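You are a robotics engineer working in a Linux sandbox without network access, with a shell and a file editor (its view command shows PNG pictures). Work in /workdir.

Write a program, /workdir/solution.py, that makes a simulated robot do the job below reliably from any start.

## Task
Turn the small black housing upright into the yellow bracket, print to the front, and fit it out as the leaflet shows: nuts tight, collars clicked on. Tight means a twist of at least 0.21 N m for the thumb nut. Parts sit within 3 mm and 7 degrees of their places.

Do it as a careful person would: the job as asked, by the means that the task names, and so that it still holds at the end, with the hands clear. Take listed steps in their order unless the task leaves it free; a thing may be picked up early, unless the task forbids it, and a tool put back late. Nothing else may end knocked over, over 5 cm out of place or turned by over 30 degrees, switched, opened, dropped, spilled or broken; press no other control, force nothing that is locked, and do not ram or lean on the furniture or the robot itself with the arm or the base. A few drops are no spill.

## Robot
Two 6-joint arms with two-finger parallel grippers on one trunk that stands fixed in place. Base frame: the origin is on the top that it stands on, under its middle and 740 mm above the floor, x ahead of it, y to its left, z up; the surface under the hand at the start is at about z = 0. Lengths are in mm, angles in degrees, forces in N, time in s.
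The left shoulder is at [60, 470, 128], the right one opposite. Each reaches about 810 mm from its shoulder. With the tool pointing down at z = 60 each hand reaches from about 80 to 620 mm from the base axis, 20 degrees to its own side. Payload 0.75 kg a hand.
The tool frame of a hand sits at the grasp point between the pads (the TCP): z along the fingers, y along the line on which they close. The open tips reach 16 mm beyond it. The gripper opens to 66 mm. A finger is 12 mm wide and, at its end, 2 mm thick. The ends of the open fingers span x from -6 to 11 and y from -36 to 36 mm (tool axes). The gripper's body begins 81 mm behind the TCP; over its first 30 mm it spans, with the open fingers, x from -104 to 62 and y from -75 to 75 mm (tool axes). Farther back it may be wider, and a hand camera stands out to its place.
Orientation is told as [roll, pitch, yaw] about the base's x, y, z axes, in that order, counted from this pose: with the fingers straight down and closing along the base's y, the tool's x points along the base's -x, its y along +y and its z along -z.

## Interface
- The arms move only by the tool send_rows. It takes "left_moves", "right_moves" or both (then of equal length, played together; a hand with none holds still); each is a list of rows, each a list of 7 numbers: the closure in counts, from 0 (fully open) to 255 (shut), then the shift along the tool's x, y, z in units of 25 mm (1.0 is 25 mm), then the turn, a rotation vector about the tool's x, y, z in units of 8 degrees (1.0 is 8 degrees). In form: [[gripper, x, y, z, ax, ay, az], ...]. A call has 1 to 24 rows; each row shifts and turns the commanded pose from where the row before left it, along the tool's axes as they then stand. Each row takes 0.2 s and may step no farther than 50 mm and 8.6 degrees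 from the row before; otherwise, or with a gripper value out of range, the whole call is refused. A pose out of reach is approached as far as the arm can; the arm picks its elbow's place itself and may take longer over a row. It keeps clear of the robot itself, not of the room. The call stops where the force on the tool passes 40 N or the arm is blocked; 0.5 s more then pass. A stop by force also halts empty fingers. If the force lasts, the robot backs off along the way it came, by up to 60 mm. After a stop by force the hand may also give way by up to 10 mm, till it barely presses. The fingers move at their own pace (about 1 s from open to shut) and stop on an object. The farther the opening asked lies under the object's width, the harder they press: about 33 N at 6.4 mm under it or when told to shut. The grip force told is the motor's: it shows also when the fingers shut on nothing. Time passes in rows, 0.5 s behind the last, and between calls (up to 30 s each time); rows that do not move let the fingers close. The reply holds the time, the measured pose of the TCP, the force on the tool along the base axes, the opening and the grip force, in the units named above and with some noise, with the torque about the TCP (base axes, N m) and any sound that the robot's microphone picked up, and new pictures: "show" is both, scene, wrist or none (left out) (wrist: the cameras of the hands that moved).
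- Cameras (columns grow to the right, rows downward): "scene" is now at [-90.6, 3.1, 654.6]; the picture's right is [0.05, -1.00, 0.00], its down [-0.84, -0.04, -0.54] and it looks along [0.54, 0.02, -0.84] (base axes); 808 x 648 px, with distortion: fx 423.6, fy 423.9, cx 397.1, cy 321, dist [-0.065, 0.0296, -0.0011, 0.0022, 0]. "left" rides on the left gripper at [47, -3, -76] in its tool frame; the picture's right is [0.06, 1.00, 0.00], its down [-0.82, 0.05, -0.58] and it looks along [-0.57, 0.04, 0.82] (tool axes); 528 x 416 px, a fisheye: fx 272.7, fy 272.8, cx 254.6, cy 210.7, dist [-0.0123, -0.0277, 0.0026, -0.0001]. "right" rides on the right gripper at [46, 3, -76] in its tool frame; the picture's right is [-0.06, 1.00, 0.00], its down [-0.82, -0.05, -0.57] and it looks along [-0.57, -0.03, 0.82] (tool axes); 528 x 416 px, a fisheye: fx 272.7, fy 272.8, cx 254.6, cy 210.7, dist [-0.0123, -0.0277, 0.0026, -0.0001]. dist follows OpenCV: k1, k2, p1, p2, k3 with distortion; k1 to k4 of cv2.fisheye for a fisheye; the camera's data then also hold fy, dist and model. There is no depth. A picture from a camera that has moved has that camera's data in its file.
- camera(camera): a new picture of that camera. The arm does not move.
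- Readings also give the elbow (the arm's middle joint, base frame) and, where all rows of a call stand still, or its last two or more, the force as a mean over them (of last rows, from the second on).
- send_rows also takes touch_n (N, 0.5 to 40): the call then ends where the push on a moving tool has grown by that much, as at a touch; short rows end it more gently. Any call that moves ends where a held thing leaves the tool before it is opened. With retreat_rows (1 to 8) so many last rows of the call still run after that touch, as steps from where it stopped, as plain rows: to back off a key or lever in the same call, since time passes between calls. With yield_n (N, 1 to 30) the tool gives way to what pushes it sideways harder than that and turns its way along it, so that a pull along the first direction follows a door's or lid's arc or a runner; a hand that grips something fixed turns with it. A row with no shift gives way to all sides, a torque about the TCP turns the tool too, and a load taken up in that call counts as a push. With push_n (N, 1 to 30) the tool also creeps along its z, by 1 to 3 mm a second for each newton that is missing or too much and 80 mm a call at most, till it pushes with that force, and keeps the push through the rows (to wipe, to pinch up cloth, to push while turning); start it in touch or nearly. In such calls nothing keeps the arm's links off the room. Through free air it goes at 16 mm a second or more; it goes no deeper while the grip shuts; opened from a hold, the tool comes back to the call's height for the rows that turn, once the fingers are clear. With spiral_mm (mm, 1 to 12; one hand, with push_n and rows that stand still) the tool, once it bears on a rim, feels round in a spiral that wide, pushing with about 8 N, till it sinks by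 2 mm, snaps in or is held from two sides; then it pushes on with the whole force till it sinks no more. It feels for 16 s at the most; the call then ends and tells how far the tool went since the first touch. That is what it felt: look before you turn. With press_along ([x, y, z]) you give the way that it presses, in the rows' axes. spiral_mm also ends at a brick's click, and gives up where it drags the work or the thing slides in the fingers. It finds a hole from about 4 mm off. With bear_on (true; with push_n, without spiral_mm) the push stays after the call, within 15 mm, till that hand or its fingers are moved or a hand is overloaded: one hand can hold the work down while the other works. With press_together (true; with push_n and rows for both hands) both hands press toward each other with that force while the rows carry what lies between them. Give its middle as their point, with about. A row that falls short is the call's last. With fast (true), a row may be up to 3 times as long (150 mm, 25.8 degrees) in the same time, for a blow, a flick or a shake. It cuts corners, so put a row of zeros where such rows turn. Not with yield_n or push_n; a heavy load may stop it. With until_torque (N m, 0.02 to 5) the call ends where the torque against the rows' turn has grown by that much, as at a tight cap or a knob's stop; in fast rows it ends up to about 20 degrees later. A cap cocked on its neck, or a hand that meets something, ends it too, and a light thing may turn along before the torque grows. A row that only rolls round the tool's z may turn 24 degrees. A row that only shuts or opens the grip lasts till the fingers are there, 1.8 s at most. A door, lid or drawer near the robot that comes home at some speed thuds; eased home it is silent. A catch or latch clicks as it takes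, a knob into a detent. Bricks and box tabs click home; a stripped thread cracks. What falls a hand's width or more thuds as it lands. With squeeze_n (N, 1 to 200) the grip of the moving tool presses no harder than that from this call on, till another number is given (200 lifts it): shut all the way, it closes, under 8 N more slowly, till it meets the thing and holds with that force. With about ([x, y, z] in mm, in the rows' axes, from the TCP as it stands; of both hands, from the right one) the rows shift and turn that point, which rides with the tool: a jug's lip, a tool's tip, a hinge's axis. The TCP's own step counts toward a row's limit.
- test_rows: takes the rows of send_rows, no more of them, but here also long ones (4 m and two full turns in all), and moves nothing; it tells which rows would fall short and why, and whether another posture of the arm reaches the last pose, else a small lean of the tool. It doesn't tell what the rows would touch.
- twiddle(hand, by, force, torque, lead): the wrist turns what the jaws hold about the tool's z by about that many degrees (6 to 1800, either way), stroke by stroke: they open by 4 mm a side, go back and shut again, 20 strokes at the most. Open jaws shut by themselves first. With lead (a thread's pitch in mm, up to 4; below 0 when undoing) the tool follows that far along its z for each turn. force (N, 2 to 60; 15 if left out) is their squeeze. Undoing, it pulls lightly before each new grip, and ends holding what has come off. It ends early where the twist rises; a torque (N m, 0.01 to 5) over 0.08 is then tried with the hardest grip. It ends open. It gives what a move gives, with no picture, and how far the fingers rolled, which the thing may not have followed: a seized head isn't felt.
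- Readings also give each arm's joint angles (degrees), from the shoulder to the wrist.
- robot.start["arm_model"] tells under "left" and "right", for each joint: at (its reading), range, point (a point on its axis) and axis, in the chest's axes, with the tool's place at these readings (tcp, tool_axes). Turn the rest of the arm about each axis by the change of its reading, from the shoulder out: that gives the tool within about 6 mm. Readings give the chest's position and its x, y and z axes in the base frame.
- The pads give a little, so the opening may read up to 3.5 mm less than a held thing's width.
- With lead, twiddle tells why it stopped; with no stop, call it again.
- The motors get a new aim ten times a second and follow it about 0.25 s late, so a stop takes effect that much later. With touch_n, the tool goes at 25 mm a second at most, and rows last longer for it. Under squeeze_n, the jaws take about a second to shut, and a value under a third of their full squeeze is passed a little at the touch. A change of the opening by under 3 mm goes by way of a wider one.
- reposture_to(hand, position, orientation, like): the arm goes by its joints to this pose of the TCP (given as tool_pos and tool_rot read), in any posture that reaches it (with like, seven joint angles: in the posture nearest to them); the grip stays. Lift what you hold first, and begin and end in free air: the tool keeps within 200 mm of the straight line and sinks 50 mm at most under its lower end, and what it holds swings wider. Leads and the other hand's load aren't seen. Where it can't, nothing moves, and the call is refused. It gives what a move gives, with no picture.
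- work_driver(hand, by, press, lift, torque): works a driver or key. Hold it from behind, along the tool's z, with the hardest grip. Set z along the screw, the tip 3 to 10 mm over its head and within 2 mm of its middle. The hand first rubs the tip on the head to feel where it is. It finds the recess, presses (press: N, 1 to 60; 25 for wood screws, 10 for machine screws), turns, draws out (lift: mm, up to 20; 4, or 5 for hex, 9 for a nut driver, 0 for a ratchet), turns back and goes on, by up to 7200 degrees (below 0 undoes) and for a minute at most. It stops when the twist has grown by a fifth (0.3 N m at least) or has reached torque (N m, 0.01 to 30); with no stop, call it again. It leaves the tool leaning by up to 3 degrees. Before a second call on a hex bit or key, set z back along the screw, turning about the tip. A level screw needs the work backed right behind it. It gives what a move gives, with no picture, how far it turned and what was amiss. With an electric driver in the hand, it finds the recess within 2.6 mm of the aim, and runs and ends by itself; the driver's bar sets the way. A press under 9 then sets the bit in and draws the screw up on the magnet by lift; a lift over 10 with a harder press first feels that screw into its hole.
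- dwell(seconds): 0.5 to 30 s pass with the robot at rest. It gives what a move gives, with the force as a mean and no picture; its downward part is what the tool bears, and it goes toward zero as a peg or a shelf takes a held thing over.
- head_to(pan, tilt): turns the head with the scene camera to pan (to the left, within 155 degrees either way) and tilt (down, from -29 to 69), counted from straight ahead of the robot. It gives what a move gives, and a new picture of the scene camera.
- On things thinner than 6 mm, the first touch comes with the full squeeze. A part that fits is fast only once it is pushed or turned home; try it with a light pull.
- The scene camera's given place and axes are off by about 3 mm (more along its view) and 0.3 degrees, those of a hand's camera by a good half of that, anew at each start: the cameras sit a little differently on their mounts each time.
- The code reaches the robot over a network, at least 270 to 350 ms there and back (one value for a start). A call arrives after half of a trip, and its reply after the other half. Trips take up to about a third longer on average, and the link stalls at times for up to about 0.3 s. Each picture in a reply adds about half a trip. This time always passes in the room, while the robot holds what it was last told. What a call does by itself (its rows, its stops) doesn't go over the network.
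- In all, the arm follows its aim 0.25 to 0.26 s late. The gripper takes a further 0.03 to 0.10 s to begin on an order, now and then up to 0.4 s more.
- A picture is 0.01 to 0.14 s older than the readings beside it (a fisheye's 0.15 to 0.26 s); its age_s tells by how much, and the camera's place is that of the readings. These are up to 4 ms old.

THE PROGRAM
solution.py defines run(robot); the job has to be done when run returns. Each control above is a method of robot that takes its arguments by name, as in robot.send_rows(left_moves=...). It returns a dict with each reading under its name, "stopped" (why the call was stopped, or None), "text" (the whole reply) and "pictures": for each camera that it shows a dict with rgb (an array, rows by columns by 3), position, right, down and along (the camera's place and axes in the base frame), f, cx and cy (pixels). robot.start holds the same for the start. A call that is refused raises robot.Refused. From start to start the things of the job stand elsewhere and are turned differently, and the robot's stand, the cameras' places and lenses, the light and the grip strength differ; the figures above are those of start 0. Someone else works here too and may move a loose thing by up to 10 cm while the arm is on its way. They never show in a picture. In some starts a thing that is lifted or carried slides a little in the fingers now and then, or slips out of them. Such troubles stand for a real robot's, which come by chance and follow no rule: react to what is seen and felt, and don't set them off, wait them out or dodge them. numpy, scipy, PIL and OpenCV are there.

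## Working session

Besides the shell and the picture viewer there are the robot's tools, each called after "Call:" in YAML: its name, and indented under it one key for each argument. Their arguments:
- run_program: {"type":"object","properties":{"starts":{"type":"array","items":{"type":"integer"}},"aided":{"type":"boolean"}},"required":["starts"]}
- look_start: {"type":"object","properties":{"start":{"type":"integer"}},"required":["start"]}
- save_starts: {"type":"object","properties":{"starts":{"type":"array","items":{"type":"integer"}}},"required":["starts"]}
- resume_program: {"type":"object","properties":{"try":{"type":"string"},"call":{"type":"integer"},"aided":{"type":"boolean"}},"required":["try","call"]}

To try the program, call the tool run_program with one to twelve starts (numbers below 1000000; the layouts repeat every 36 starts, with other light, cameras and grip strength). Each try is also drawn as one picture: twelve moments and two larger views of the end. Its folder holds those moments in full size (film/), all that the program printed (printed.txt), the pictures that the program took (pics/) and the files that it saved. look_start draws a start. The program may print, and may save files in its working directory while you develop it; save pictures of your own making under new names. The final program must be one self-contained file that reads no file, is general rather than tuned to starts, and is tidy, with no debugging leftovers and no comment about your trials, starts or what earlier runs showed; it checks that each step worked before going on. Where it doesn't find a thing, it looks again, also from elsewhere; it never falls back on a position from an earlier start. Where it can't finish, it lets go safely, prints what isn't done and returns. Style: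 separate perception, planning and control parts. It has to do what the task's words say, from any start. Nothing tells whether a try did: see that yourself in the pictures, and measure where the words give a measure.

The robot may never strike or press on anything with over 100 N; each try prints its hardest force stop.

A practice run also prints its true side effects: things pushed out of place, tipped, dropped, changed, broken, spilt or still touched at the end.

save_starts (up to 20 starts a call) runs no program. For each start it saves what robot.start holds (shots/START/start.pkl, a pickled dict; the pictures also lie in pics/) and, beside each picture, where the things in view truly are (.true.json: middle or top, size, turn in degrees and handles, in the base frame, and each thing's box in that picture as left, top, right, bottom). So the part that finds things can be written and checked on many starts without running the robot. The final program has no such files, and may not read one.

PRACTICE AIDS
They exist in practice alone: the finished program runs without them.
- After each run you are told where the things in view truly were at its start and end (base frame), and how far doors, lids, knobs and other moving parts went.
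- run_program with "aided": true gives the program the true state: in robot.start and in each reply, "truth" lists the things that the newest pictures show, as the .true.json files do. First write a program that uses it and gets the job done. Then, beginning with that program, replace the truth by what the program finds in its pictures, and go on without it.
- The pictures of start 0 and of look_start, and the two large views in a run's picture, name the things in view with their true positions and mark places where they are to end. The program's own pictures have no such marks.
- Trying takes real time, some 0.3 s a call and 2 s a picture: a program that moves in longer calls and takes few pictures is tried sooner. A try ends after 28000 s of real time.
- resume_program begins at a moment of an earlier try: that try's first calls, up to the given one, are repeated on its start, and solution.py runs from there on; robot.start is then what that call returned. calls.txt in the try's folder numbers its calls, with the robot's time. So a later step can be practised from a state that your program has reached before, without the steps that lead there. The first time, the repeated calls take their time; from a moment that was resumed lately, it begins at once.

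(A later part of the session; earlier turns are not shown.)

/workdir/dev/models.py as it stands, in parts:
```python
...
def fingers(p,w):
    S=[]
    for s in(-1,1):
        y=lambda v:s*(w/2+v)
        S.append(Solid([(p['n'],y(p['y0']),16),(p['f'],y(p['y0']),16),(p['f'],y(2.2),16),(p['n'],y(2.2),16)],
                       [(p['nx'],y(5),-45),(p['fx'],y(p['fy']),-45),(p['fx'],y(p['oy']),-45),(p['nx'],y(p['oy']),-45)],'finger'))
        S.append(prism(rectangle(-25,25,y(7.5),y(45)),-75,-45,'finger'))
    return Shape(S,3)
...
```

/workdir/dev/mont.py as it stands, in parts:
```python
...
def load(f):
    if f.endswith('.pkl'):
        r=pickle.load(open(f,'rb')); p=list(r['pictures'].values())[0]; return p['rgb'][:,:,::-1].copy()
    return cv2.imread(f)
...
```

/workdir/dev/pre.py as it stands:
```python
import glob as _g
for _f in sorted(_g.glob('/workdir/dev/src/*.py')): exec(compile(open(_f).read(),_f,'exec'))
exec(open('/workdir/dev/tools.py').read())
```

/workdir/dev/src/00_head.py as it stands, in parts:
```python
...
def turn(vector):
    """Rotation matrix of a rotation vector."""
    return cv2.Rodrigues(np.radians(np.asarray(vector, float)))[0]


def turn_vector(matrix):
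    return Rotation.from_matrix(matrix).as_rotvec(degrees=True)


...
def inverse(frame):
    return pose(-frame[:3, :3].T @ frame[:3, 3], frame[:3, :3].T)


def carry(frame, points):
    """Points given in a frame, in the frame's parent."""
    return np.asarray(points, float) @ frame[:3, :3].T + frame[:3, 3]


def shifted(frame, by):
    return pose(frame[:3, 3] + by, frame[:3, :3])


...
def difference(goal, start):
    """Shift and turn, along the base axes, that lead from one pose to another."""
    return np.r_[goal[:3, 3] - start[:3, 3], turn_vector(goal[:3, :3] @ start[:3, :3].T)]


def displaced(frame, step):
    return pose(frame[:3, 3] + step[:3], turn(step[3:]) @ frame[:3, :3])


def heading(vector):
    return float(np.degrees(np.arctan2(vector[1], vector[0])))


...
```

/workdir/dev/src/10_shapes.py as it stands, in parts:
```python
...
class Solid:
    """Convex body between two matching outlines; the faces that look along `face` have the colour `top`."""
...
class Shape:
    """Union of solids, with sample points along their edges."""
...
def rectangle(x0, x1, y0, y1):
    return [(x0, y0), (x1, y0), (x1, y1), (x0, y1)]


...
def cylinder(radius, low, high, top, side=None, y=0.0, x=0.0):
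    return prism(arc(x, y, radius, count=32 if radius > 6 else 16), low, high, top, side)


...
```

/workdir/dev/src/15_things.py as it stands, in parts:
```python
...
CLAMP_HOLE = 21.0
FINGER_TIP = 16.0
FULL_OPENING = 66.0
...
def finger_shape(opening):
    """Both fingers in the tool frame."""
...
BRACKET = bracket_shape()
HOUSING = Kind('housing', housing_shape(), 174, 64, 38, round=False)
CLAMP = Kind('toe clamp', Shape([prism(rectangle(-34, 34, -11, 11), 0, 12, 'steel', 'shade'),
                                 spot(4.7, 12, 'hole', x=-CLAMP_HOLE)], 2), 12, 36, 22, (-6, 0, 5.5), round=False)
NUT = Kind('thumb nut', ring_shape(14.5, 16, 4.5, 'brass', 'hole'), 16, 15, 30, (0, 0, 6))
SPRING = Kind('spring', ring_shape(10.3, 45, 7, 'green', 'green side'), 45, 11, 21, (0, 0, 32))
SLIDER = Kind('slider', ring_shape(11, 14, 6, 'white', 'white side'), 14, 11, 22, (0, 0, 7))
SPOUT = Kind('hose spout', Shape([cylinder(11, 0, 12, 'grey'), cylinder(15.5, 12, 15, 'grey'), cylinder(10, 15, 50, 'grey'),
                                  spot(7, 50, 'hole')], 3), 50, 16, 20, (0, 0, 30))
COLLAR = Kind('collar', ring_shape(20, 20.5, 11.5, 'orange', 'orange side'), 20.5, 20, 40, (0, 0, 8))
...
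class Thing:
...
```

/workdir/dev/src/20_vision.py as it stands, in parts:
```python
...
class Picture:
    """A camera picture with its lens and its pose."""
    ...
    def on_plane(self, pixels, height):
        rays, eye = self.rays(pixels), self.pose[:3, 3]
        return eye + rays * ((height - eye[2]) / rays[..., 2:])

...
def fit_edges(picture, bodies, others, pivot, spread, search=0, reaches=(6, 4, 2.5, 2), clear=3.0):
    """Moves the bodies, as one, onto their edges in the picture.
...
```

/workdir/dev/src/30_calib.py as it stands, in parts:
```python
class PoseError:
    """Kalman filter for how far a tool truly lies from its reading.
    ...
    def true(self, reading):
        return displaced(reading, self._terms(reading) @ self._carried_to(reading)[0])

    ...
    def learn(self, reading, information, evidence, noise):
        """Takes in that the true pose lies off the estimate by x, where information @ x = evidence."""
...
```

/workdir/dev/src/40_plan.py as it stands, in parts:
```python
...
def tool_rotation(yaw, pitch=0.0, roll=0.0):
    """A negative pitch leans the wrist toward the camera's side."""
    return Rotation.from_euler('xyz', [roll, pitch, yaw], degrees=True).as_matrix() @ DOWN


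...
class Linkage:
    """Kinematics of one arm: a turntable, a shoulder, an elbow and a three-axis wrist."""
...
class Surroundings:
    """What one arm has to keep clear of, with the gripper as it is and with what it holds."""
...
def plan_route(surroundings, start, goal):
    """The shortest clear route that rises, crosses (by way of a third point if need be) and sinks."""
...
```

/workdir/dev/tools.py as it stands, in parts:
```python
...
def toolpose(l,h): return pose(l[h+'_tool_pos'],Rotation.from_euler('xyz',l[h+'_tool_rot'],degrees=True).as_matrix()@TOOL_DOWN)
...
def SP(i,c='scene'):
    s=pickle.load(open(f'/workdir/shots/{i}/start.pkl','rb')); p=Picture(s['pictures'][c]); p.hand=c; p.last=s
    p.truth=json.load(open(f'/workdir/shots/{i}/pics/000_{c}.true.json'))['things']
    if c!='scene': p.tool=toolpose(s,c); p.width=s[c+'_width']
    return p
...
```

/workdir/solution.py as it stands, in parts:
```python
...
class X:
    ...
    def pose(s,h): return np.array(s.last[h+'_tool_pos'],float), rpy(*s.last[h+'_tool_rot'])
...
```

View /workdir/dev/v2.jpg

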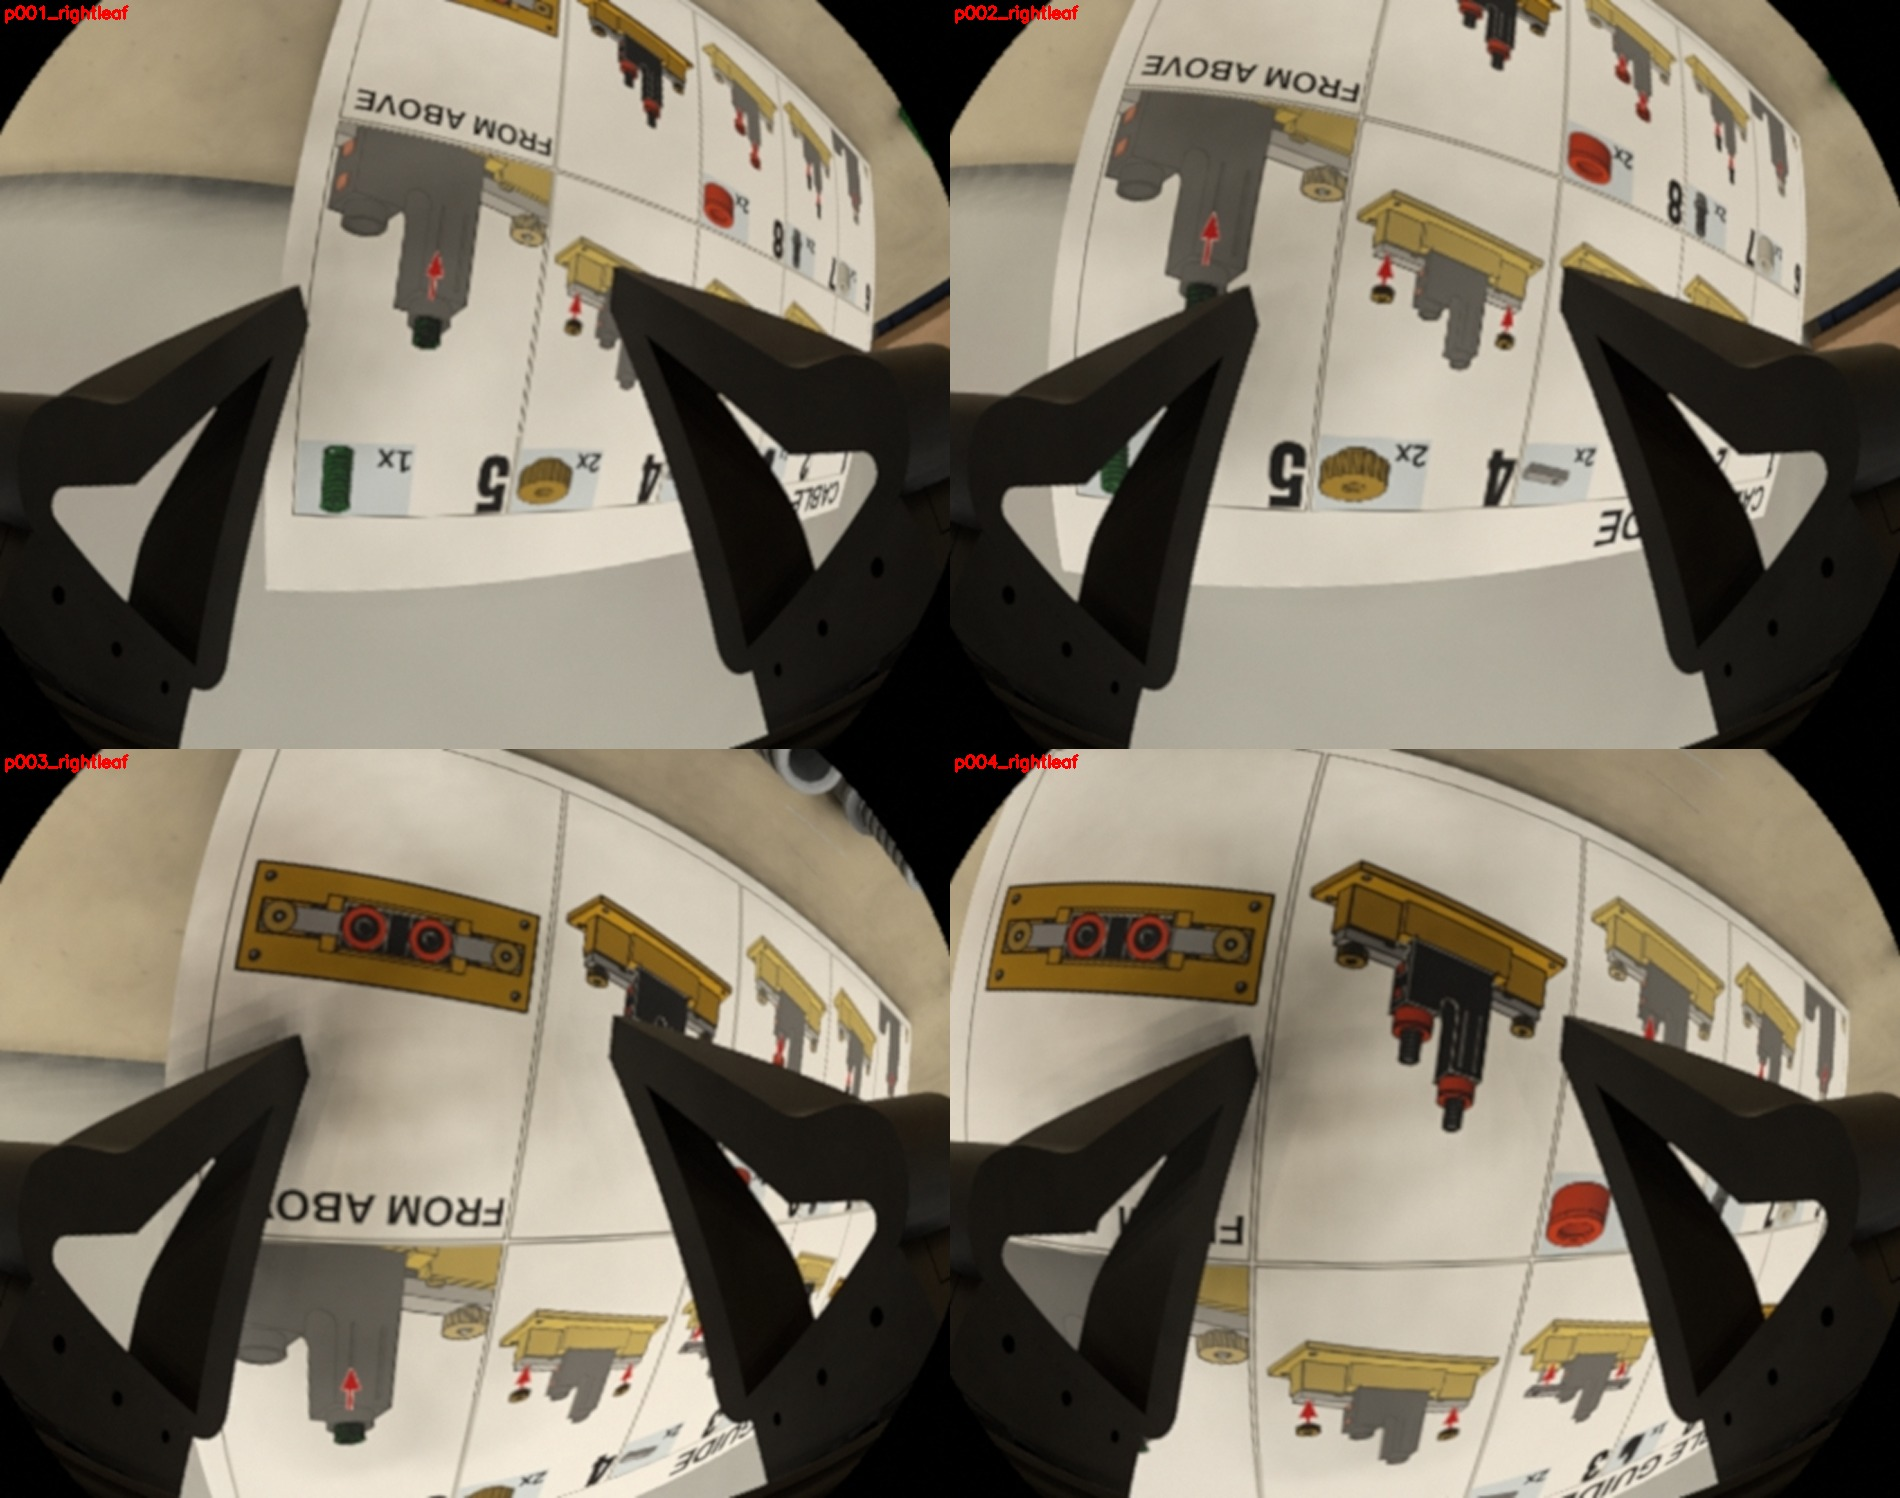

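View /workdir/dev/v.jpg

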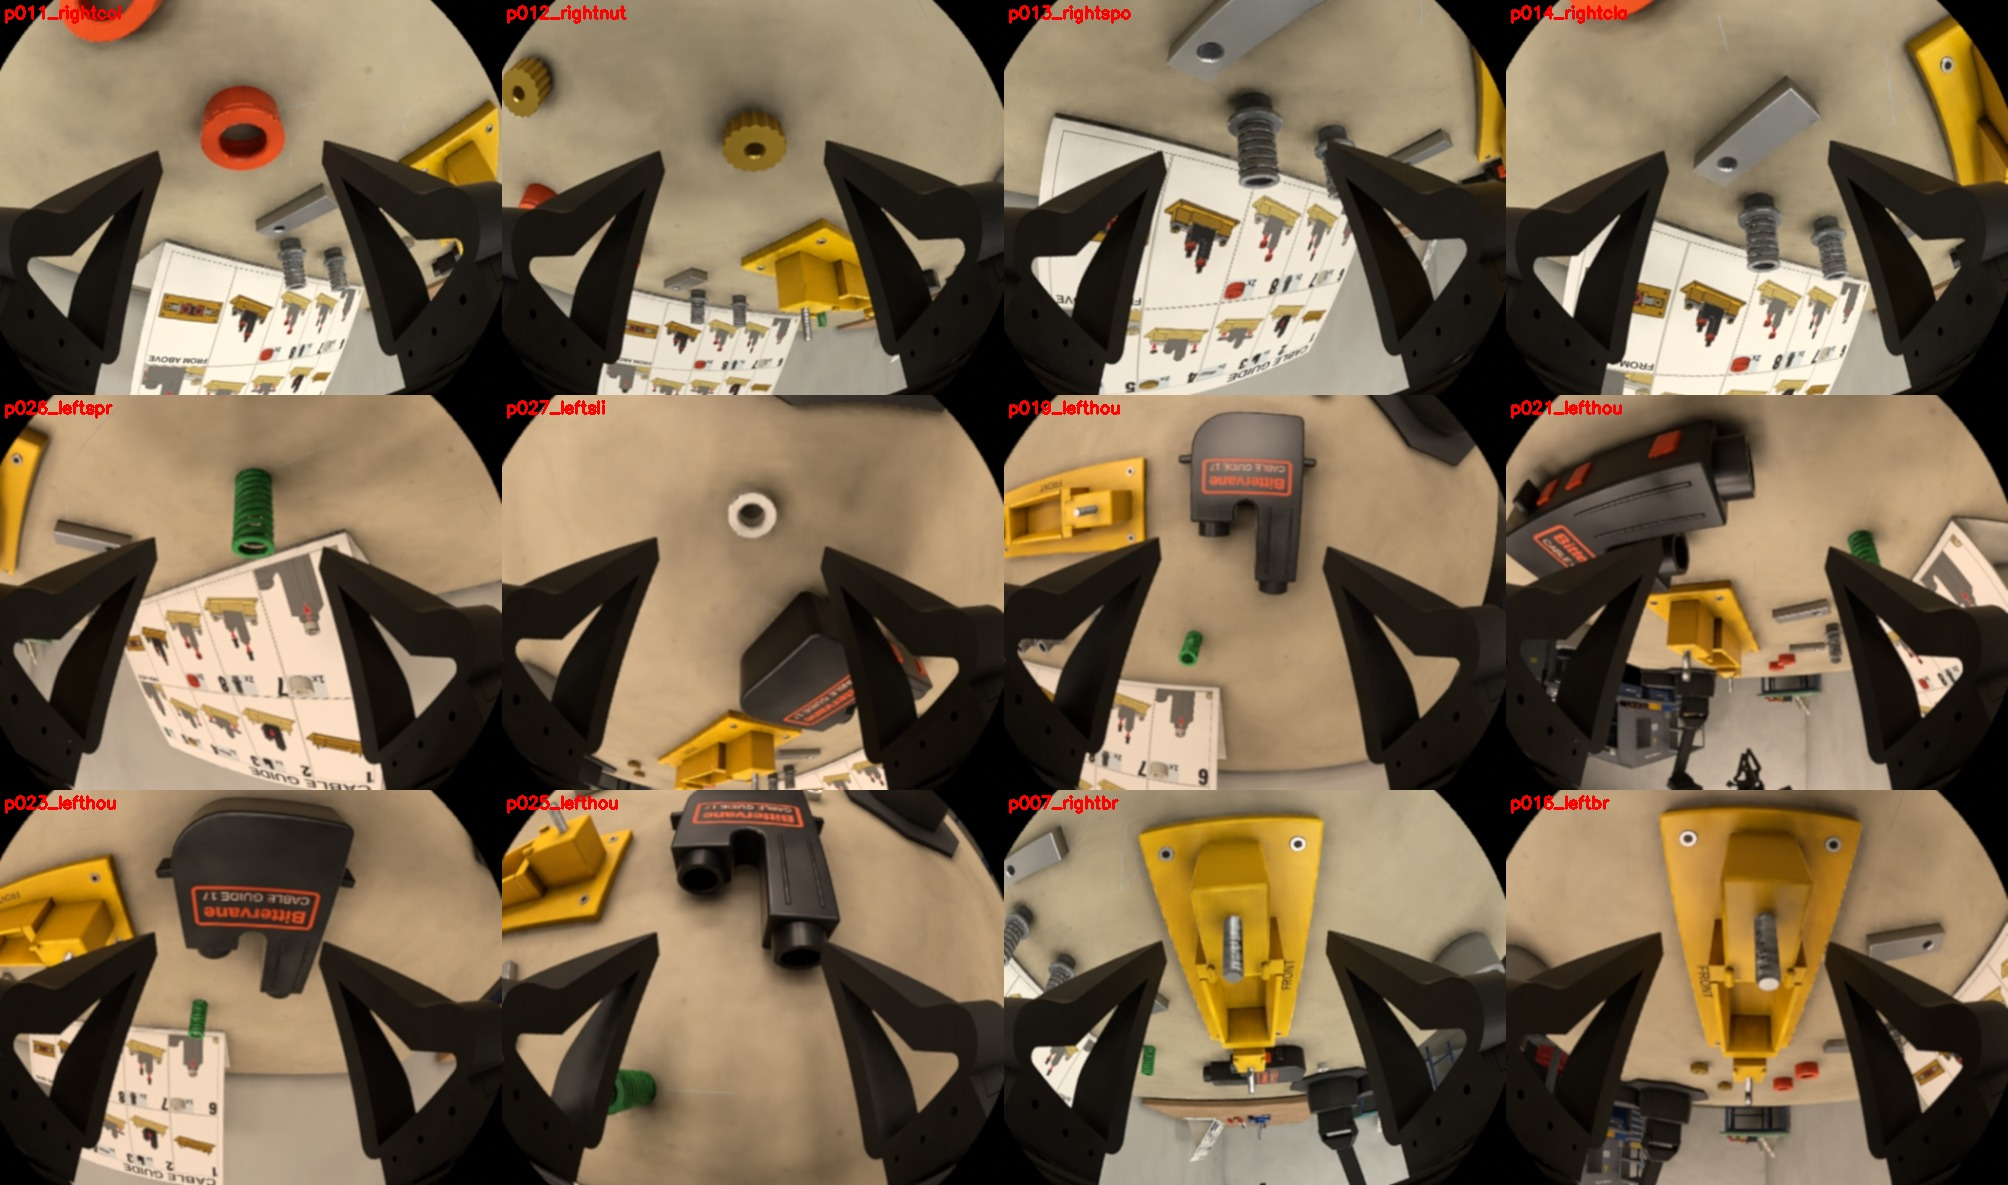

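```bash
cd /workdir/dev; python3 - <<'E'
exec(open('pre.py').read())
s=pickle.load(open('/workdir/shots/0/start.pkl','rb'))
print(s['arm_model']['left']['range'],s['arm_model']['right']['range'])
print({k:v for k,v in s.items() if k not in('pictures','arm_model','text','truth')})
print({k:v for k,v in s['pictures']['left'].items() if k!='rgb'})
print(s['text'][:1500])
for i in range(0,36,3):
    s=pickle.load(open(f'/workdir/shots/{i}/start.pkl','rb')); p=s['pictures']
    print(i,p['scene']['position'],p['scene']['f'],p['scene']['rgb'].shape,s['head pan, tilt'] if 'head pan, tilt' in s else '',p['left']['f'],(inverse(toolpose(s,'left'))@Picture(p['left']).pose)[:3,3], s['left_tool_pos'])
E
ls /workdir/runs/005_start24/pics | head -5; cat /workdir/runs/005_start24/pics/$(ls /workdir/runs/005_start24/pics | grep json | head -1)
```

```text
[[-175.0, 175.0], [-104.0, 70.0], [0.0, 0.0], [2.0, 178.0], [-175.0, 175.0], [-105.0, 126.0], [-175.0, 175.0]] [[-175.0, 175.0], [-104.0, 70.0], [0.0, 0.0], [2.0, 178.0], [-175.0, 175.0], [-105.0, 126.0], [-175.0, 175.0]]
{'stopped': None, 't': 0.0, 'left_tool_pos': [317.6, 157.7, 250.5], 'left_tool_rot': [0.5, 0.4, -0.1], 'left_force': [0.5, 0.3, 0.0], 'left_torque': [-0.01, 0.03, -0.02], 'left_width': 66.0, 'left_grip_force': 0.1, 'left_joint angles': [50.5, 9.8, 0.0, 73.2, 0.0, 97.7, 50.4], 'left_elbow': [129.5, 386.1, 412.9], 'right_tool_pos': [335.2, -114.7, 249.3], 'right_tool_rot': [-0.5, 0.4, 0.2], 'right_force': [-0.7, 0.4, 0.4], 'right_torque': [0.01, -0.01, -0.03], 'right_width': 66.0, 'right_grip_force': 0.0, 'right_joint angles': [52.2, 19.8, 0.0, 58.9, 0.1, 102.0, 52.0], 'right_elbow': [155.7, -342.7, 390.5], 'chest position': [-0.0, -0.1, 128.1], 'chest axes': [[1.0, 0.0004, 0.0], [-0.0004, 1.0, 0.0], [0.0, 0.0, 1.0]], 'head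 pan, tilt': [2.6, 57.4]}
{'position': array([271. , 153.1, 325.8]), 'right': array([-0.06,  1.  ,  0.01]), 'down': array([0.82, 0.04, 0.57]), 'along': array([ 0.57,  0.04, -0.82]), 'f': 272.7, 'cx': 254.6, 'cy': 210.7, 'fy': 272.8, 'dist': array([-0.01, -0.03,  0.  , -0.  ]), 'model': 'fisheye', 'age_s': 0.214}
t: 0.0
left_tool_pos: [317.6, 157.7, 250.5]
left_tool_rot: [0.5, 0.4, -0.1]
left_force: [0.5, 0.3, 0.0]
left_torque: [-0.01, 0.03, -0.02]
left_width: 66.0
left_grip_force: 0.1
left_joint angles: [50.5, 9.8, 0.0, 73.2, 0.0, 97.7, 50.4]
left_elbow: [129.5, 386.1, 412.9]
right_tool_pos: [335.2, -114.7, 249.3]
right_tool_rot: [-0.5, 0.4, 0.2]
right_force: [-0.7, 0.4, 0.4]
right_torque: [0.01, -0.01, -0.03]
right_width: 66.0
right_grip_force: 0.0
right_joint angles: [52.2, 19.8, 0.0, 58.9, 0.1, 102.0, 52.0]
right_elbow: [155.7, -342.7, 390.5]
chest position: [-0.0, -0.1, 128.1]
chest axes: [[1.0, 0.0004, 0.0], [-0.0004, 1.0, 0.0], [0.0, 0.0, 1.0]]
head pan, tilt: [2.6, 57.4]
0 [-90.6   3.1 654.6] 423.6 (648, 808, 3) [2.6, 57.4] 272.7 [ 47.12  -4.03 -75.01] [317.6, 157.7, 250.5]
3 [-97.   -4.1 648.3] 436.9 (648, 808, 3) [-3.6, 62.9] 272.7 [ 45.39  -2.41 -75.32] [396.9, 470.3, 272.2]
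6 [-96.2  -7.4 649.2] 356.5 (648, 808, 3) [-6.6, 62.1] 272.7 [ 45.96  -3.41 -75.34] [313.8, 164.7, 294.7]
9 [-99.7   4.7 645.8] 404.7 (648, 808, 3) [4.4, 65.1] 272.7 [ 46.06  -2.18 -75.53] [351.5, 50.5, 248.4]
12 [-94.1   1.8 650.8] 421.9 (648, 808, 3) [1.6, 60.7] 272.7 [ 46.93  -2.51 -75.5 ] [328.3, 134.5, 249.7]
15 [-94.7  -3.7 650.2] 411.3 (648, 808, 3) [-3.2, 61.1] 272.7 [ 46.53  -1.88 -75.09] [334.8, 251.7, 250.8]
18 [-96.6  10.9 649.2] 388.8 (648, 808, 3) [9.8, 62.0] 272.7 [ 46.53  -3.44 -75.41] [300.4, 188.7, 250.8]
21 [-98.9  -2.7 646.4] 331.7 (648, 808, 3) [-2.6, 64.6] 272.7 [ 45.62  -3.75 -75.11] [339.3, 103.3, 249.9]
24 [-92.6  -1.  652.3] 319.2 (648, 808, 3) [-0.9, 59.3] 272.7 [ 45.83  -2.91 -75.72] [339.7, 100.8, 249.3]
27 [-102.3    4.5  643.8] 374.7 (648, 808, 3) [4.5, 67.2] 272.7 [ 46.03  -2.24 -75.2 ] [329.7, 131.2, 250.2]
30 [-93.3   2.9 651.6] 432.5 (648, 808, 3) [2.6, 59.9] 272.7 [ 46.1   -1.68 -75.39] [286.2, 49.1, 287.8]
33 [-101.4   -6.7  644.6] 412.6 (648, 808, 3) [-6.6, 66.4] 272.7 [ 46.62  -2.19 -75.4 ] [350.2, 54.9, 248.8]
000_left.json
000_left.png
000_right.json
000_right.png
000_scene.json
{"position": [294.4, 97.1, 325.3], "right": [-0.0574, 0.9983, 0.0102], "down": [0.8212, 0.0414, 0.5692], "along": [0.5679, 0.041, -0.8221], "f": 272.7, "cx": 254.6, "cy": 210.7, "fy": 272.8, "dist": [-0.0123, -0.0277, 0.0026, -0.0001], "model": "fisheye", "age_s": 0.228}
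```

```bash
cd /workdir/dev; python3 - <<'E'
exec(open('pre.py').read())
for h in ('left','right'):
  for i in range(0,36,4):
    p=SP(i,h); tool=p.tool
    f=fit_edges(p,[(finger_shape(p.width),tool)],[],carry(tool,[3,0,16]),[2,2,2,.2,.2,.2],search=10,clear=0)
    g=inverse(tool)@p.pose; m=inverse(f.motion@tool)@p.pose
    print(h,i,g[:3,3],turn_vector(g[:3,:3]),m[:3,3],turn_vector(m[:3,:3]),round(f.score,2),f.count,p.focal,p.middle)
E
```

```text
left 0 [ 47.12  -4.03 -75.01] [-28.09 -26.48  83.58] [ 46.86  -6.54 -80.7 ] [-28.22 -26.38  83.56] 0.79 118 [272.7 272.8] [254.6 210.7]
left 4 [ 46.09  -3.57 -75.43] [-28.05 -26.44  83.74] [ 47.32  -1.46 -76.73] [-28.25 -26.4   83.66] 0.82 112 [272.7 272.8] [254.6 210.7]
left 8 [ 46.65  -3.42 -75.23] [-28.14 -26.49  83.52] [ 48.09  -1.22 -77.7 ] [-28.2  -26.32  83.46] 0.81 114 [272.7 272.8] [254.6 210.7]
left 12 [ 46.93  -2.51 -75.5 ] [-28.07 -26.37  83.54] [ 44.56  -1.9  -73.81] [-28.41 -26.42  83.69] 0.89 106 [272.7 272.8] [254.6 210.7]
left 16 [ 45.66  -2.99 -75.74] [-28.06 -26.26  83.7 ] [ 46.89  -2.78 -75.66] [-28.2  -26.21  83.48] 0.88 110 [272.7 272.8] [254.6 210.7]
left 20 [ 45.65  -2.69 -75.14] [-28.02 -26.52  83.62] [ 46.21  -4.01 -78.89] [-28.23 -26.35  83.64] 0.85 114 [272.7 272.8] [254.6 210.7]
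left 24 [ 45.83  -2.91 -75.72] [-28.   -26.49  83.75] [ 47.11  -1.44 -75.91] [-28.17 -26.44  83.64] 0.77 111 [272.7 272.8] [254.6 210.7]
left 28 [ 46.85  -1.99 -75.42] [-27.97 -26.51  83.51] [ 47.47  -1.38 -77.04] [-28.25 -26.44  83.5 ] 0.85 111 [272.7 272.8] [254.6 210.7]
left 32 [ 46.13  -3.64 -75.31] [-28.11 -26.59  83.57] [ 47.86  -1.48 -79.71] [-28.25 -26.45  83.39] 0.84 116 [272.7 272.8] [254.6 210.7]
right 0 [ 46.52   3.99 -76.41] [-26.81 -28.54  90.21] [ 44.91   4.13 -76.03] [-26.82 -28.75  90.34] 0.87 111 [272.7 272.8] [254.6 210.7]
right 4 [ 47.32   3.13 -76.28] [-26.78 -28.5   90.25] [ 46.53   2.06 -79.42] [-26.84 -28.69  90.12] 0.84 115 [272.7 272.8] [254.6 210.7]
right 8 [ 46.93   3.35 -76.5 ] [-26.93 -28.52  90.14] [ 45.69   6.09 -76.02] [-27.02 -28.68  90.46] 0.86 110 [272.7 272.8] [254.6 210.7]
right 12 [ 45.63   3.08 -76.12] [-26.96 -28.44  90.2 ] [ 48.13   2.49 -77.86] [-26.91 -28.55  90.29] 0.86 116 [272.7 272.8] [254.6 210.7]
right 16 [ 46.86   2.28 -76.41] [-26.81 -28.38  90.28] [ 44.11   2.02 -77.27] [-26.92 -28.61  90.42] 0.86 111 [272.7 272.8] [254.6 210.7]
right 20 [ 47.     2.34 -76.18] [-26.79 -28.49  90.21] [ 46.67   1.24 -77.96] [-26.85 -28.6   90.17] 0.84 114 [272.7 272.8] [254.6 210.7]
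right 24 [ 47.03   2.51 -76.4 ] [-26.82 -28.7   90.3 ] [ 47.12   3.47 -77.67] [-26.86 -28.66  90.46] 0.83 113 [272.7 272.8] [254.6 210.7]
right 28 [ 45.22   2.26 -76.2 ] [-26.78 -28.62  90.14] [ 45.67   4.43 -74.54] [-26.68 -28.78  90.12] 0.9 107 [272.7 272.8] [254.6 210.7]
right 32 [ 47.32   3.6  -76.41] [-26.81 -28.6   90.21] [ 47.96   3.17 -80.8 ] [-26.93 -28.68  90.29] 0.82 118 [272.7 272.8] [254.6 210.7]
```

```bash
mkdir -p /workdir/dev/exp; cd /workdir/dev; cat > src/50_arm.py <<'E'
# ======================================================================================
# Control: one arm
# ======================================================================================

class Trouble(Exception):
    """A step did not go as planned."""


class Link:
    """The robot's controls and its newest readings."""

    def __init__(self, robot):
        self.robot = robot
        self.readings = robot.start

    def call(self, control, **arguments):
        reply = getattr(self.robot, control)(**arguments)
        if 'left_tool_pos' in reply:
            self.readings = reply
        return reply

    def picture(self, camera):
        return Picture(self.call('camera', camera=camera)['pictures'][camera])


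class Arm:
    """Moves one hand. `aim` is what the motors are told, `reading` what they tell, `tool` where the hand truly is."""

    def __init__(self, link, side):
        start = link.readings
        self.link, self.side = link, side
        self.linkage = Linkage(start['arm_model'][side], np.array(start['chest position']))
        self.error = PoseError(self.linkage)
        self.aim = self.reading
        self.told_mount = inverse(self.reading) @ Picture(start['pictures'][side]).pose
        self.mount = self.told_mount
        self.mount_doubt = np.diag([2.5, 2.5, 2.5, 0.1, 0.1, 0.1]) ** 2
        self.closure = 0.0
        self.held = None
        self.in_hand = None

    def read(self, name):
        return self.link.readings[f'{self.side}_{name}']

    @property
    def reading(self):
        return pose(self.read('tool_pos'), tool_rotation(*self.read('tool_rot')[::-1]))

    @property
    def tool(self):
        return self.error.true(self.reading)

    @property
    def opening(self):
        return self.read('width')

    def play(self, aims, rest=0, **options):
        """Sends aims as rows. The reply's 'short' tells whether they ended early."""
        rows = []
        for aim in aims:
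            step = difference(aim, self.aim)
            count = int(np.ceil(max(np.linalg.norm(step[:3]) / 48, np.linalg.norm(step[3:]) / 8.4, 0.1)))
            for _ in range(count):
                local = step.reshape(2, 3) @ self.aim[:3, :3] / count
                rows.append([self.closure, *local[0] / 25, *local[1] / 8])
                self.aim = displaced(self.aim, step / count)
        rows += [[self.closure, 0, 0, 0, 0, 0, 0]] * rest
        for first in range(0, len(rows), 24):
            moves = [[float(value) for value in row] for row in rows[first:first + 24]]
            reply = self.link.call('send_rows', **{f'{self.side}_moves': moves}, **options)
            short = bool(reply['stopped']) or 'out of reach' in reply['text']
            if short:
                self.aim = self.reading
                break
        return dict(reply, short=short)

    def follow(self, path, **options):
        return self.play([self.error.reading(tool) for tool in path], **options)

    def settle(self, goal, within=0.8, tries=8):
        """Corrects the aim until the hand has come to the goal."""
        wanted = self.error.reading(goal)
        for _ in range(tries):
            miss = difference(wanted, self.reading)
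            if np.linalg.norm(miss[:3]) < within and np.linalg.norm(miss[3:]) < within:
                return True
            self.play([displaced(self.aim, miss)])
        return False

    def set_fingers(self, opening, **options):
        self.closure = 255 * (1 - np.clip(opening / FULL_OPENING, 0, 1))
        return self.play([], rest=1, **options)

    def look(self):
        """A picture of the hand's camera, placed where the camera is believed to be."""
        picture = self.link.picture(self.side)
        picture.reading = picture.pose @ inverse(self.told_mount)
        self.place_camera(picture)
        return picture

    def place_camera(self, picture):
        picture.tool = self.error.true(picture.reading)
        picture.pose = picture.tool @ self.mount

    def own_bodies(self, picture):
        """The fingers and what they hold."""
        bodies = [(finger_shape(self.opening), picture.tool)]
        return bodies + ([(self.held.kind.shape, picture.tool @ self.in_hand)] if self.held else [])

    def calibrate_mount(self, picture):
        """Finds the camera's place on the gripper from where it sees the open fingers."""
        picture.pose = self.mount
        fit = fit_edges(picture, [(finger_shape(self.opening), pose())], [], TIP, self.mount_doubt,
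                        search=10 * (self.mount_doubt[1, 1] > 1), clear=0)
        if fit.score > 0.6:
            self.mount = inverse(fit.motion) @ self.mount
            self.mount_doubt = np.linalg.inv(np.linalg.inv(self.mount_doubt) + fit.information)
        self.place_camera(picture)
        return fit

    def localise(self, picture, fixed, others):
        """Learns where the hand is from the fixed bodies in its picture."""
        doubt = self.error.doubt(picture.reading)
        blur = np.sqrt(np.trace(doubt[:3, :3])) * 1.5 + np.sqrt(np.trace(doubt[3:, 3:])) * 5
        fit = fit_edges(picture, fixed, others + self.own_bodies(picture), picture.tool[:3, 3], 4 * doubt + np.diag([1, 1, 1, 0.1, 0.1, 0.1]),
                        search=int(np.clip(2 * blur, 8, 44)), reaches=(10, 6, 4, 2.5) if blur > 8 else (5, 3, 2))
        if fit.score > 0.5 and fit.count > 40:
            self.error.learn(picture.reading, fit.information, -fit.evidence, [0.15, 0.15, 0.15, 0.05, 0.05, 0.05])
            self.place_camera(picture)
        return fit


E
sed -i 's/^FINGER_TIP = 16.0/FINGER_TIP = 16.0\nTIP = np.array([3.0, 0.0, FINGER_TIP])  # the middle between the finger tips, in the tool frame/' src/15_things.py
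cat > exp/h.py <<'E'
# ---------------- development harness ----------------
import pickle, time, os, traceback
np.set_printoptions(suppress=True, precision=1, linewidth=200)
_LOG = open('log.txt', 'a', buffering=1)
def log(*a):
    print(f'[{Spy.n}]', *a, file=_LOG)
class Spy:
    n = 0
    calls = []
    pics = 0
    def __init__(self, robot):
        self.robot = robot; self.start = robot.start; self.Refused = robot.Refused; self.truth = robot.start.get('truth')
    def __getattr__(self, name):
        def call(**k):
            r = getattr(self.robot, name)(**k)
            Spy.n += 1
            if r.get('truth') is not None: self.truth = r['truth']
            extra = [l for l in r['text'].split('\n') if l.strip() and not l.startswith(('t:', 'left_', 'right_', 'chest', 'head pan'))]
            opts = {a: b for a, b in k.items() if not a.endswith('_moves')}
            if name != 'camera' and (extra or opts or r.get('stopped')): log('   ', name, opts, r.get('stopped') or '', *extra)
            Spy.calls.append((Spy.n, name, k, {a: b for a, b in r.items() if a != 'pictures'}))
            return r
        return call
def keep(picture, tag, **more):
    d = dict(rgb=picture.rgb, pose=picture.pose, focal=picture.focal, middle=picture.middle, k=picture.k, fisheye=picture.fisheye,
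             tool=getattr(picture, 'tool', None), reading=getattr(picture, 'reading', None), **more)
    pickle.dump(d, open(f'k{Spy.n:04d}_{tag}.pkl', 'wb'))
AIMS = []
_play = Arm.play
def play(self, aims, rest=0, **o):
    before = self.aim
    r = _play(self, aims, rest, **o)
    AIMS.append(dict(n=Spy.n, side=self.side, before=before, aims=list(aims), aim=self.aim, reading=self.reading, q=self.read('joint angles'), F=self.read('force'), short=r['short'], t=r['t'], o=o))
    return r
Arm.play = play
def finish():
    pickle.dump(dict(calls=Spy.calls, aims=AIMS), open('calls.pkl', 'wb'))
def truth_thing(t):
    kind = {'small black housing': HOUSING, 'green spring': SPRING, 'white slider': SLIDER, 'toe clamp': CLAMP, 'grey hose spout': SPOUT, 'thumb nut': NUT, 'orange collar': COLLAR}.get(t['name'])
    if kind is None: return None
    if kind is HOUSING and t['tilt'] > 45: return Thing(kind, pose(t['centre'], turn([0, 0, t['yaw'] + 90]) @ turn([0, 90, 0])) @ pose([0, 0, -87]))
    return Thing(kind, pose([*t['centre'][:2], t['foot_top_z'][0]], turn([0, 0, t['yaw']])))
def quick_bracket(p):
    t = p.tone
    m = ((t[..., 2] > 0.85) & (t[..., 1] < 0.55) & (t[..., 1] > 0.1)).astype('uint8')
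    n, lab, st, cen = cv2.connectedComponentsWithStats(m)
    i = 1 + np.argmax(st[1:, 4])
    c = p.on_plane(cen[i], 28)
    F = pose([c[0], c[1], 0])
    for search in (14, 0):
        f = fit_edges(p, [(BRACKET, F)], [], F[:3, 3], [10, 10, .01, .01, .01, 3], search=search, reaches=(4, 3, 2, 1.5))
        F = f.motion @ F
    log('bracket', F[:3, 3], round(heading(F[:3, 0]), 2), f.score)
    return F
def checkpoint(name, state):
    link = state['link']; robot = link.robot; link.robot = None
    readings = link.readings; link.readings = {k: v for k, v in readings.items() if k != 'pictures'}
    import io
    class P(pickle.Pickler):
        def persistent_id(self, o):
            for k, v in globals().items():
                if o is v and isinstance(o, (Kind, Shape, type)) and k.isidentifier() and (not isinstance(o, type) or o.__module__ == Arm.__module__): return k
    with open(f'cp_{name}.pkl', 'wb') as f: P(f).dump((Spy.n, state))
    link.robot = robot; link.readings = readings
    log('CHECKPOINT', name)
def restore(path, robot):
    class U(pickle.Unpickler):
        def persistent_load(self, k): return globals()[k]
    Spy.n, state = U(open(path, 'rb')).load()
    state['link'].robot = robot
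    return state
def run(robot):
    try: experiment(Spy(robot))
    except Exception: log(traceback.format_exc()); print(traceback.format_exc()[-1200:])
    finally: finish()
E
cat > exp/e1.py <<'E'
def view(target, back, yaw, pitch):
    R = tool_rotation(yaw, pitch)
    return pose(np.asarray(target) - R @ (TIP + [0, 0, back]), R)
def go(arm, goal, bodies):
    load = (arm.held.kind.shape, arm.in_hand) if arm.held else None
    t0=time.process_time()
    path = plan_route(Surroundings(arm.linkage, bodies, arm.opening, load), arm.tool, goal)
    if path is None: raise Trouble('no route')
    log('route', len(path), round(time.process_time()-t0,2))
    arm.follow(path)
def obstacles(truth):
    out = [(Shape([cylinder(50, 0, 70, 'black'), Solid([(x, y, 70) for x, y in arc(0, 0, 30, count=12)], [(x, y, 650) for x, y in arc(-60, 0, 30, count=12)], 'black')], 50), pose())]
    for t in truth:
        if t['name'] == 'leaflet':
            out.append((Shape([Solid([(x, y, 0) for x, y in rectangle(-100, 100, -212, 212)], [(x, y, 268) for x, y in rectangle(30, 45, -212, 212)], 'white')], 50), pose([*t['centre'][:2], 0], turn([0, 0, t['yaw'] + 90]))))
    return out
def setup(robot, sides=('left', 'right')):
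    link = Link(robot); arms = {s: Arm(link, s) for s in ('left', 'right')}
    for s, a in arms.items():
        a.follow(leg(a.tool, pose([300, 470 * (1 if s == 'left' else -1), 250], DOWN)))
    p = link.picture('scene'); keep(p, 'scene', truth=robot.truth)
    B = quick_bracket(p)
    things = [t for t in map(truth_thing, robot.truth) if t]
    fixed = obstacles(robot.truth) + [(BRACKET, B)]
    for s in sides:
        a = arms[s]; sg = 1 if s == 'left' else -1
        out = heading(B[:3, 3] - a.linkage.shoulder)
        for dy, pitch, back, y in ((0, -20, 170, 30), (45 * sg, -10, 120, 60), (-40 * sg, -35, 110, 0), (0, 0, 100, 80), (70 * sg, -25, 120, 0)):
            g = view(carry(B, [0, y * sg, 50]), back, out + dy, pitch)
            try: go(a, g, fixed + [t.body for t in things])
            except Trouble: log('skip view'); continue
            q = a.look(); f = a.calibrate_mount(q); before = q.tool
            fit = a.localise(q, [(BRACKET, B)], [t.body for t in things])
            log(s, 'mount', a.mount[:3, 3], round(f.score, 2), 'fit', round(fit.score, 2), fit.count, fit.step, 'moved', difference(q.tool, before), 'total', difference(q.tool, q.reading), 'stale', difference(q.reading, a.reading))
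            keep(q, s + 'cal', B=B)
        go(a, pose([300, 470 * sg, 250], DOWN), fixed + [t.body for t in things])
    return dict(link=link, arms=arms, B=B, things=things, fixed=fixed)
def measure(arm, thing, S, tag):
    q = arm.look()
    others = [t.body for t in S['things'] if t is not thing]
    f0 = arm.localise(q, [(BRACKET, S['B'])], others + [thing.body])
    f = fit_edges(q, [thing.body], others + [(BRACKET, S['B'])] + arm.own_bodies(q), thing.pose[:3, 3], [5, 5, 2, .3, .3, .01 if thing.kind.round else 2], search=16)
    log('measure', thing.kind.name, 'br', round(f0.score, 2), f0.count, f0.step, 'part', round(f.score, 2), f.count, f.step)
    keep(q, tag, B=S['B'], thing=f.motion @ thing.pose, kind=thing.kind.name, w=arm.opening)
    return f.motion @ thing.pose
def report(arm, goal, tag=''):
    log(tag, 'miss', difference(goal, arm.tool), 'aim-read', difference(arm.aim, arm.reading), 'F', arm.read('force'), 'w', arm.opening, arm.read('grip_force'))
E
cat > exp/x1.py <<'E'
def experiment(robot):
    S = setup(robot); checkpoint('cal', S)
    a = S['arms']['left']; H = [t for t in S['things'] if t.kind is HOUSING][0]
    bodies = S['fixed'] + [t.body for t in S['things']]
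    yaw = heading(H.pose[:3, 2])
    go(a, view(carry(H.pose, [0, 10, 90]), 110, yaw, 0), bodies)
    H.pose = measure(a, H, S, 'h1')
    g = view(carry(H.pose, [5, 30.5, 148]), 0, yaw, 0)
    go(a, shifted(g, 45 * UP), bodies); report(a, shifted(g, 45 * UP))
    H.pose = measure(a, H, S, 'h2')
    g = view(carry(H.pose, [5, 30.5, 148]), 0, yaw, 0)
    a.follow(leg(a.tool, g, step=15)); report(a, g)
    for i in range(5):
        a.settle(g, .5, 1); report(a, g)
    checkpoint('at', S)
    a.set_fingers(0, squeeze_n=200); report(a, g, 'closed')
    keep(a.look(), 'closed')
    for h in (20, 50, 90, 130, 170):
        a.follow([shifted(g, h * UP + [-0.3 * h, 0, 0])]); report(a, g, f'up{h}')
        keep(a.look(), f'up{h}'); keep(S['link'].picture('scene'), 'scene'); log([t for t in robot.truth if 'hous' in t['name']])
E
cat > b.sh <<'E'
#!/bin/bash
cd /workdir/dev; cat src/*.py exp/h.py "$@" > /workdir/solution.py; python3 -m py_compile /workdir/solution.py
E
chmod +x b.sh; ./b.sh exp/e1.py exp/x1.py
```

```text
(no output)
```

Call:
run_program:
  starts: [0]
  aided: true

```text
start 0: the program ran to its end; ended at 80 s after 52 calls; force stops 0; side effects: guide shell is still touched; picture: runs/007_start0/film.png
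truly, at the start (base frame, mm): small black housing middle [348.0, 332.0, 19.0], turned -86.0 degrees; green spring middle [472.0, 182.0, 23.0], turned 52.0 degrees; white slider middle [194.0, 165.0, 7.0], turned -53.0 degrees; toe clamp middle [397.0, 63.0, 6.0], turned 110.0 degrees; grey hose spout middle [182.0, -120.0, 25.0], turned -46.0 degrees; toe clamp middle [527.0, -281.0, 6.0], turned 19.0 degrees; grey hose spout middle [464.0, 91.0, 25.0], turned 99.0 degrees; thumb nut middle [181.0, -223.0, 8.0], turned 100.0 degrees; orange collar middle [346.0, -143.0, 10.0], turned -87.0 degrees; thumb nut middle [270.0, -254.0, 8.0], turned 48.0 degrees; orange collar middle [297.0, -338.0, 10.0], turned -133.0 degrees; leaflet middle [611.0, 41.0, 133.0], turned -89.0 degrees
truly, at the end (base frame, mm): small black housing middle [298.0, 329.0, 182.0], turned -86.0 degrees; green spring middle [472.0, 182.0, 23.0], turned 52.0 degrees; white slider middle [194.0, 165.0, 7.0], turned -53.0 degrees; toe clamp middle [397.0, 63.0, 6.0], turned 110.0 degrees; grey hose spout middle [182.0, -120.0, 25.0], turned -46.0 degrees; toe clamp middle [527.0, -281.0, 6.0], turned 19.0 degrees; grey hose spout middle [464.0, 91.0, 25.0], turned 99.0 degrees; thumb nut middle [181.0, -223.0, 8.0], turned 100.0 degrees; orange collar middle [346.0, -143.0, 10.0], turned -87.0 degrees; thumb nut middle [270.0, -254.0, 8.0], turned 48.0 degrees; orange collar middle [297.0, -338.0, 10.0], turned -133.0 degrees; leaflet middle [611.0, 41.0, 133.0], turned -89.0 degrees
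```

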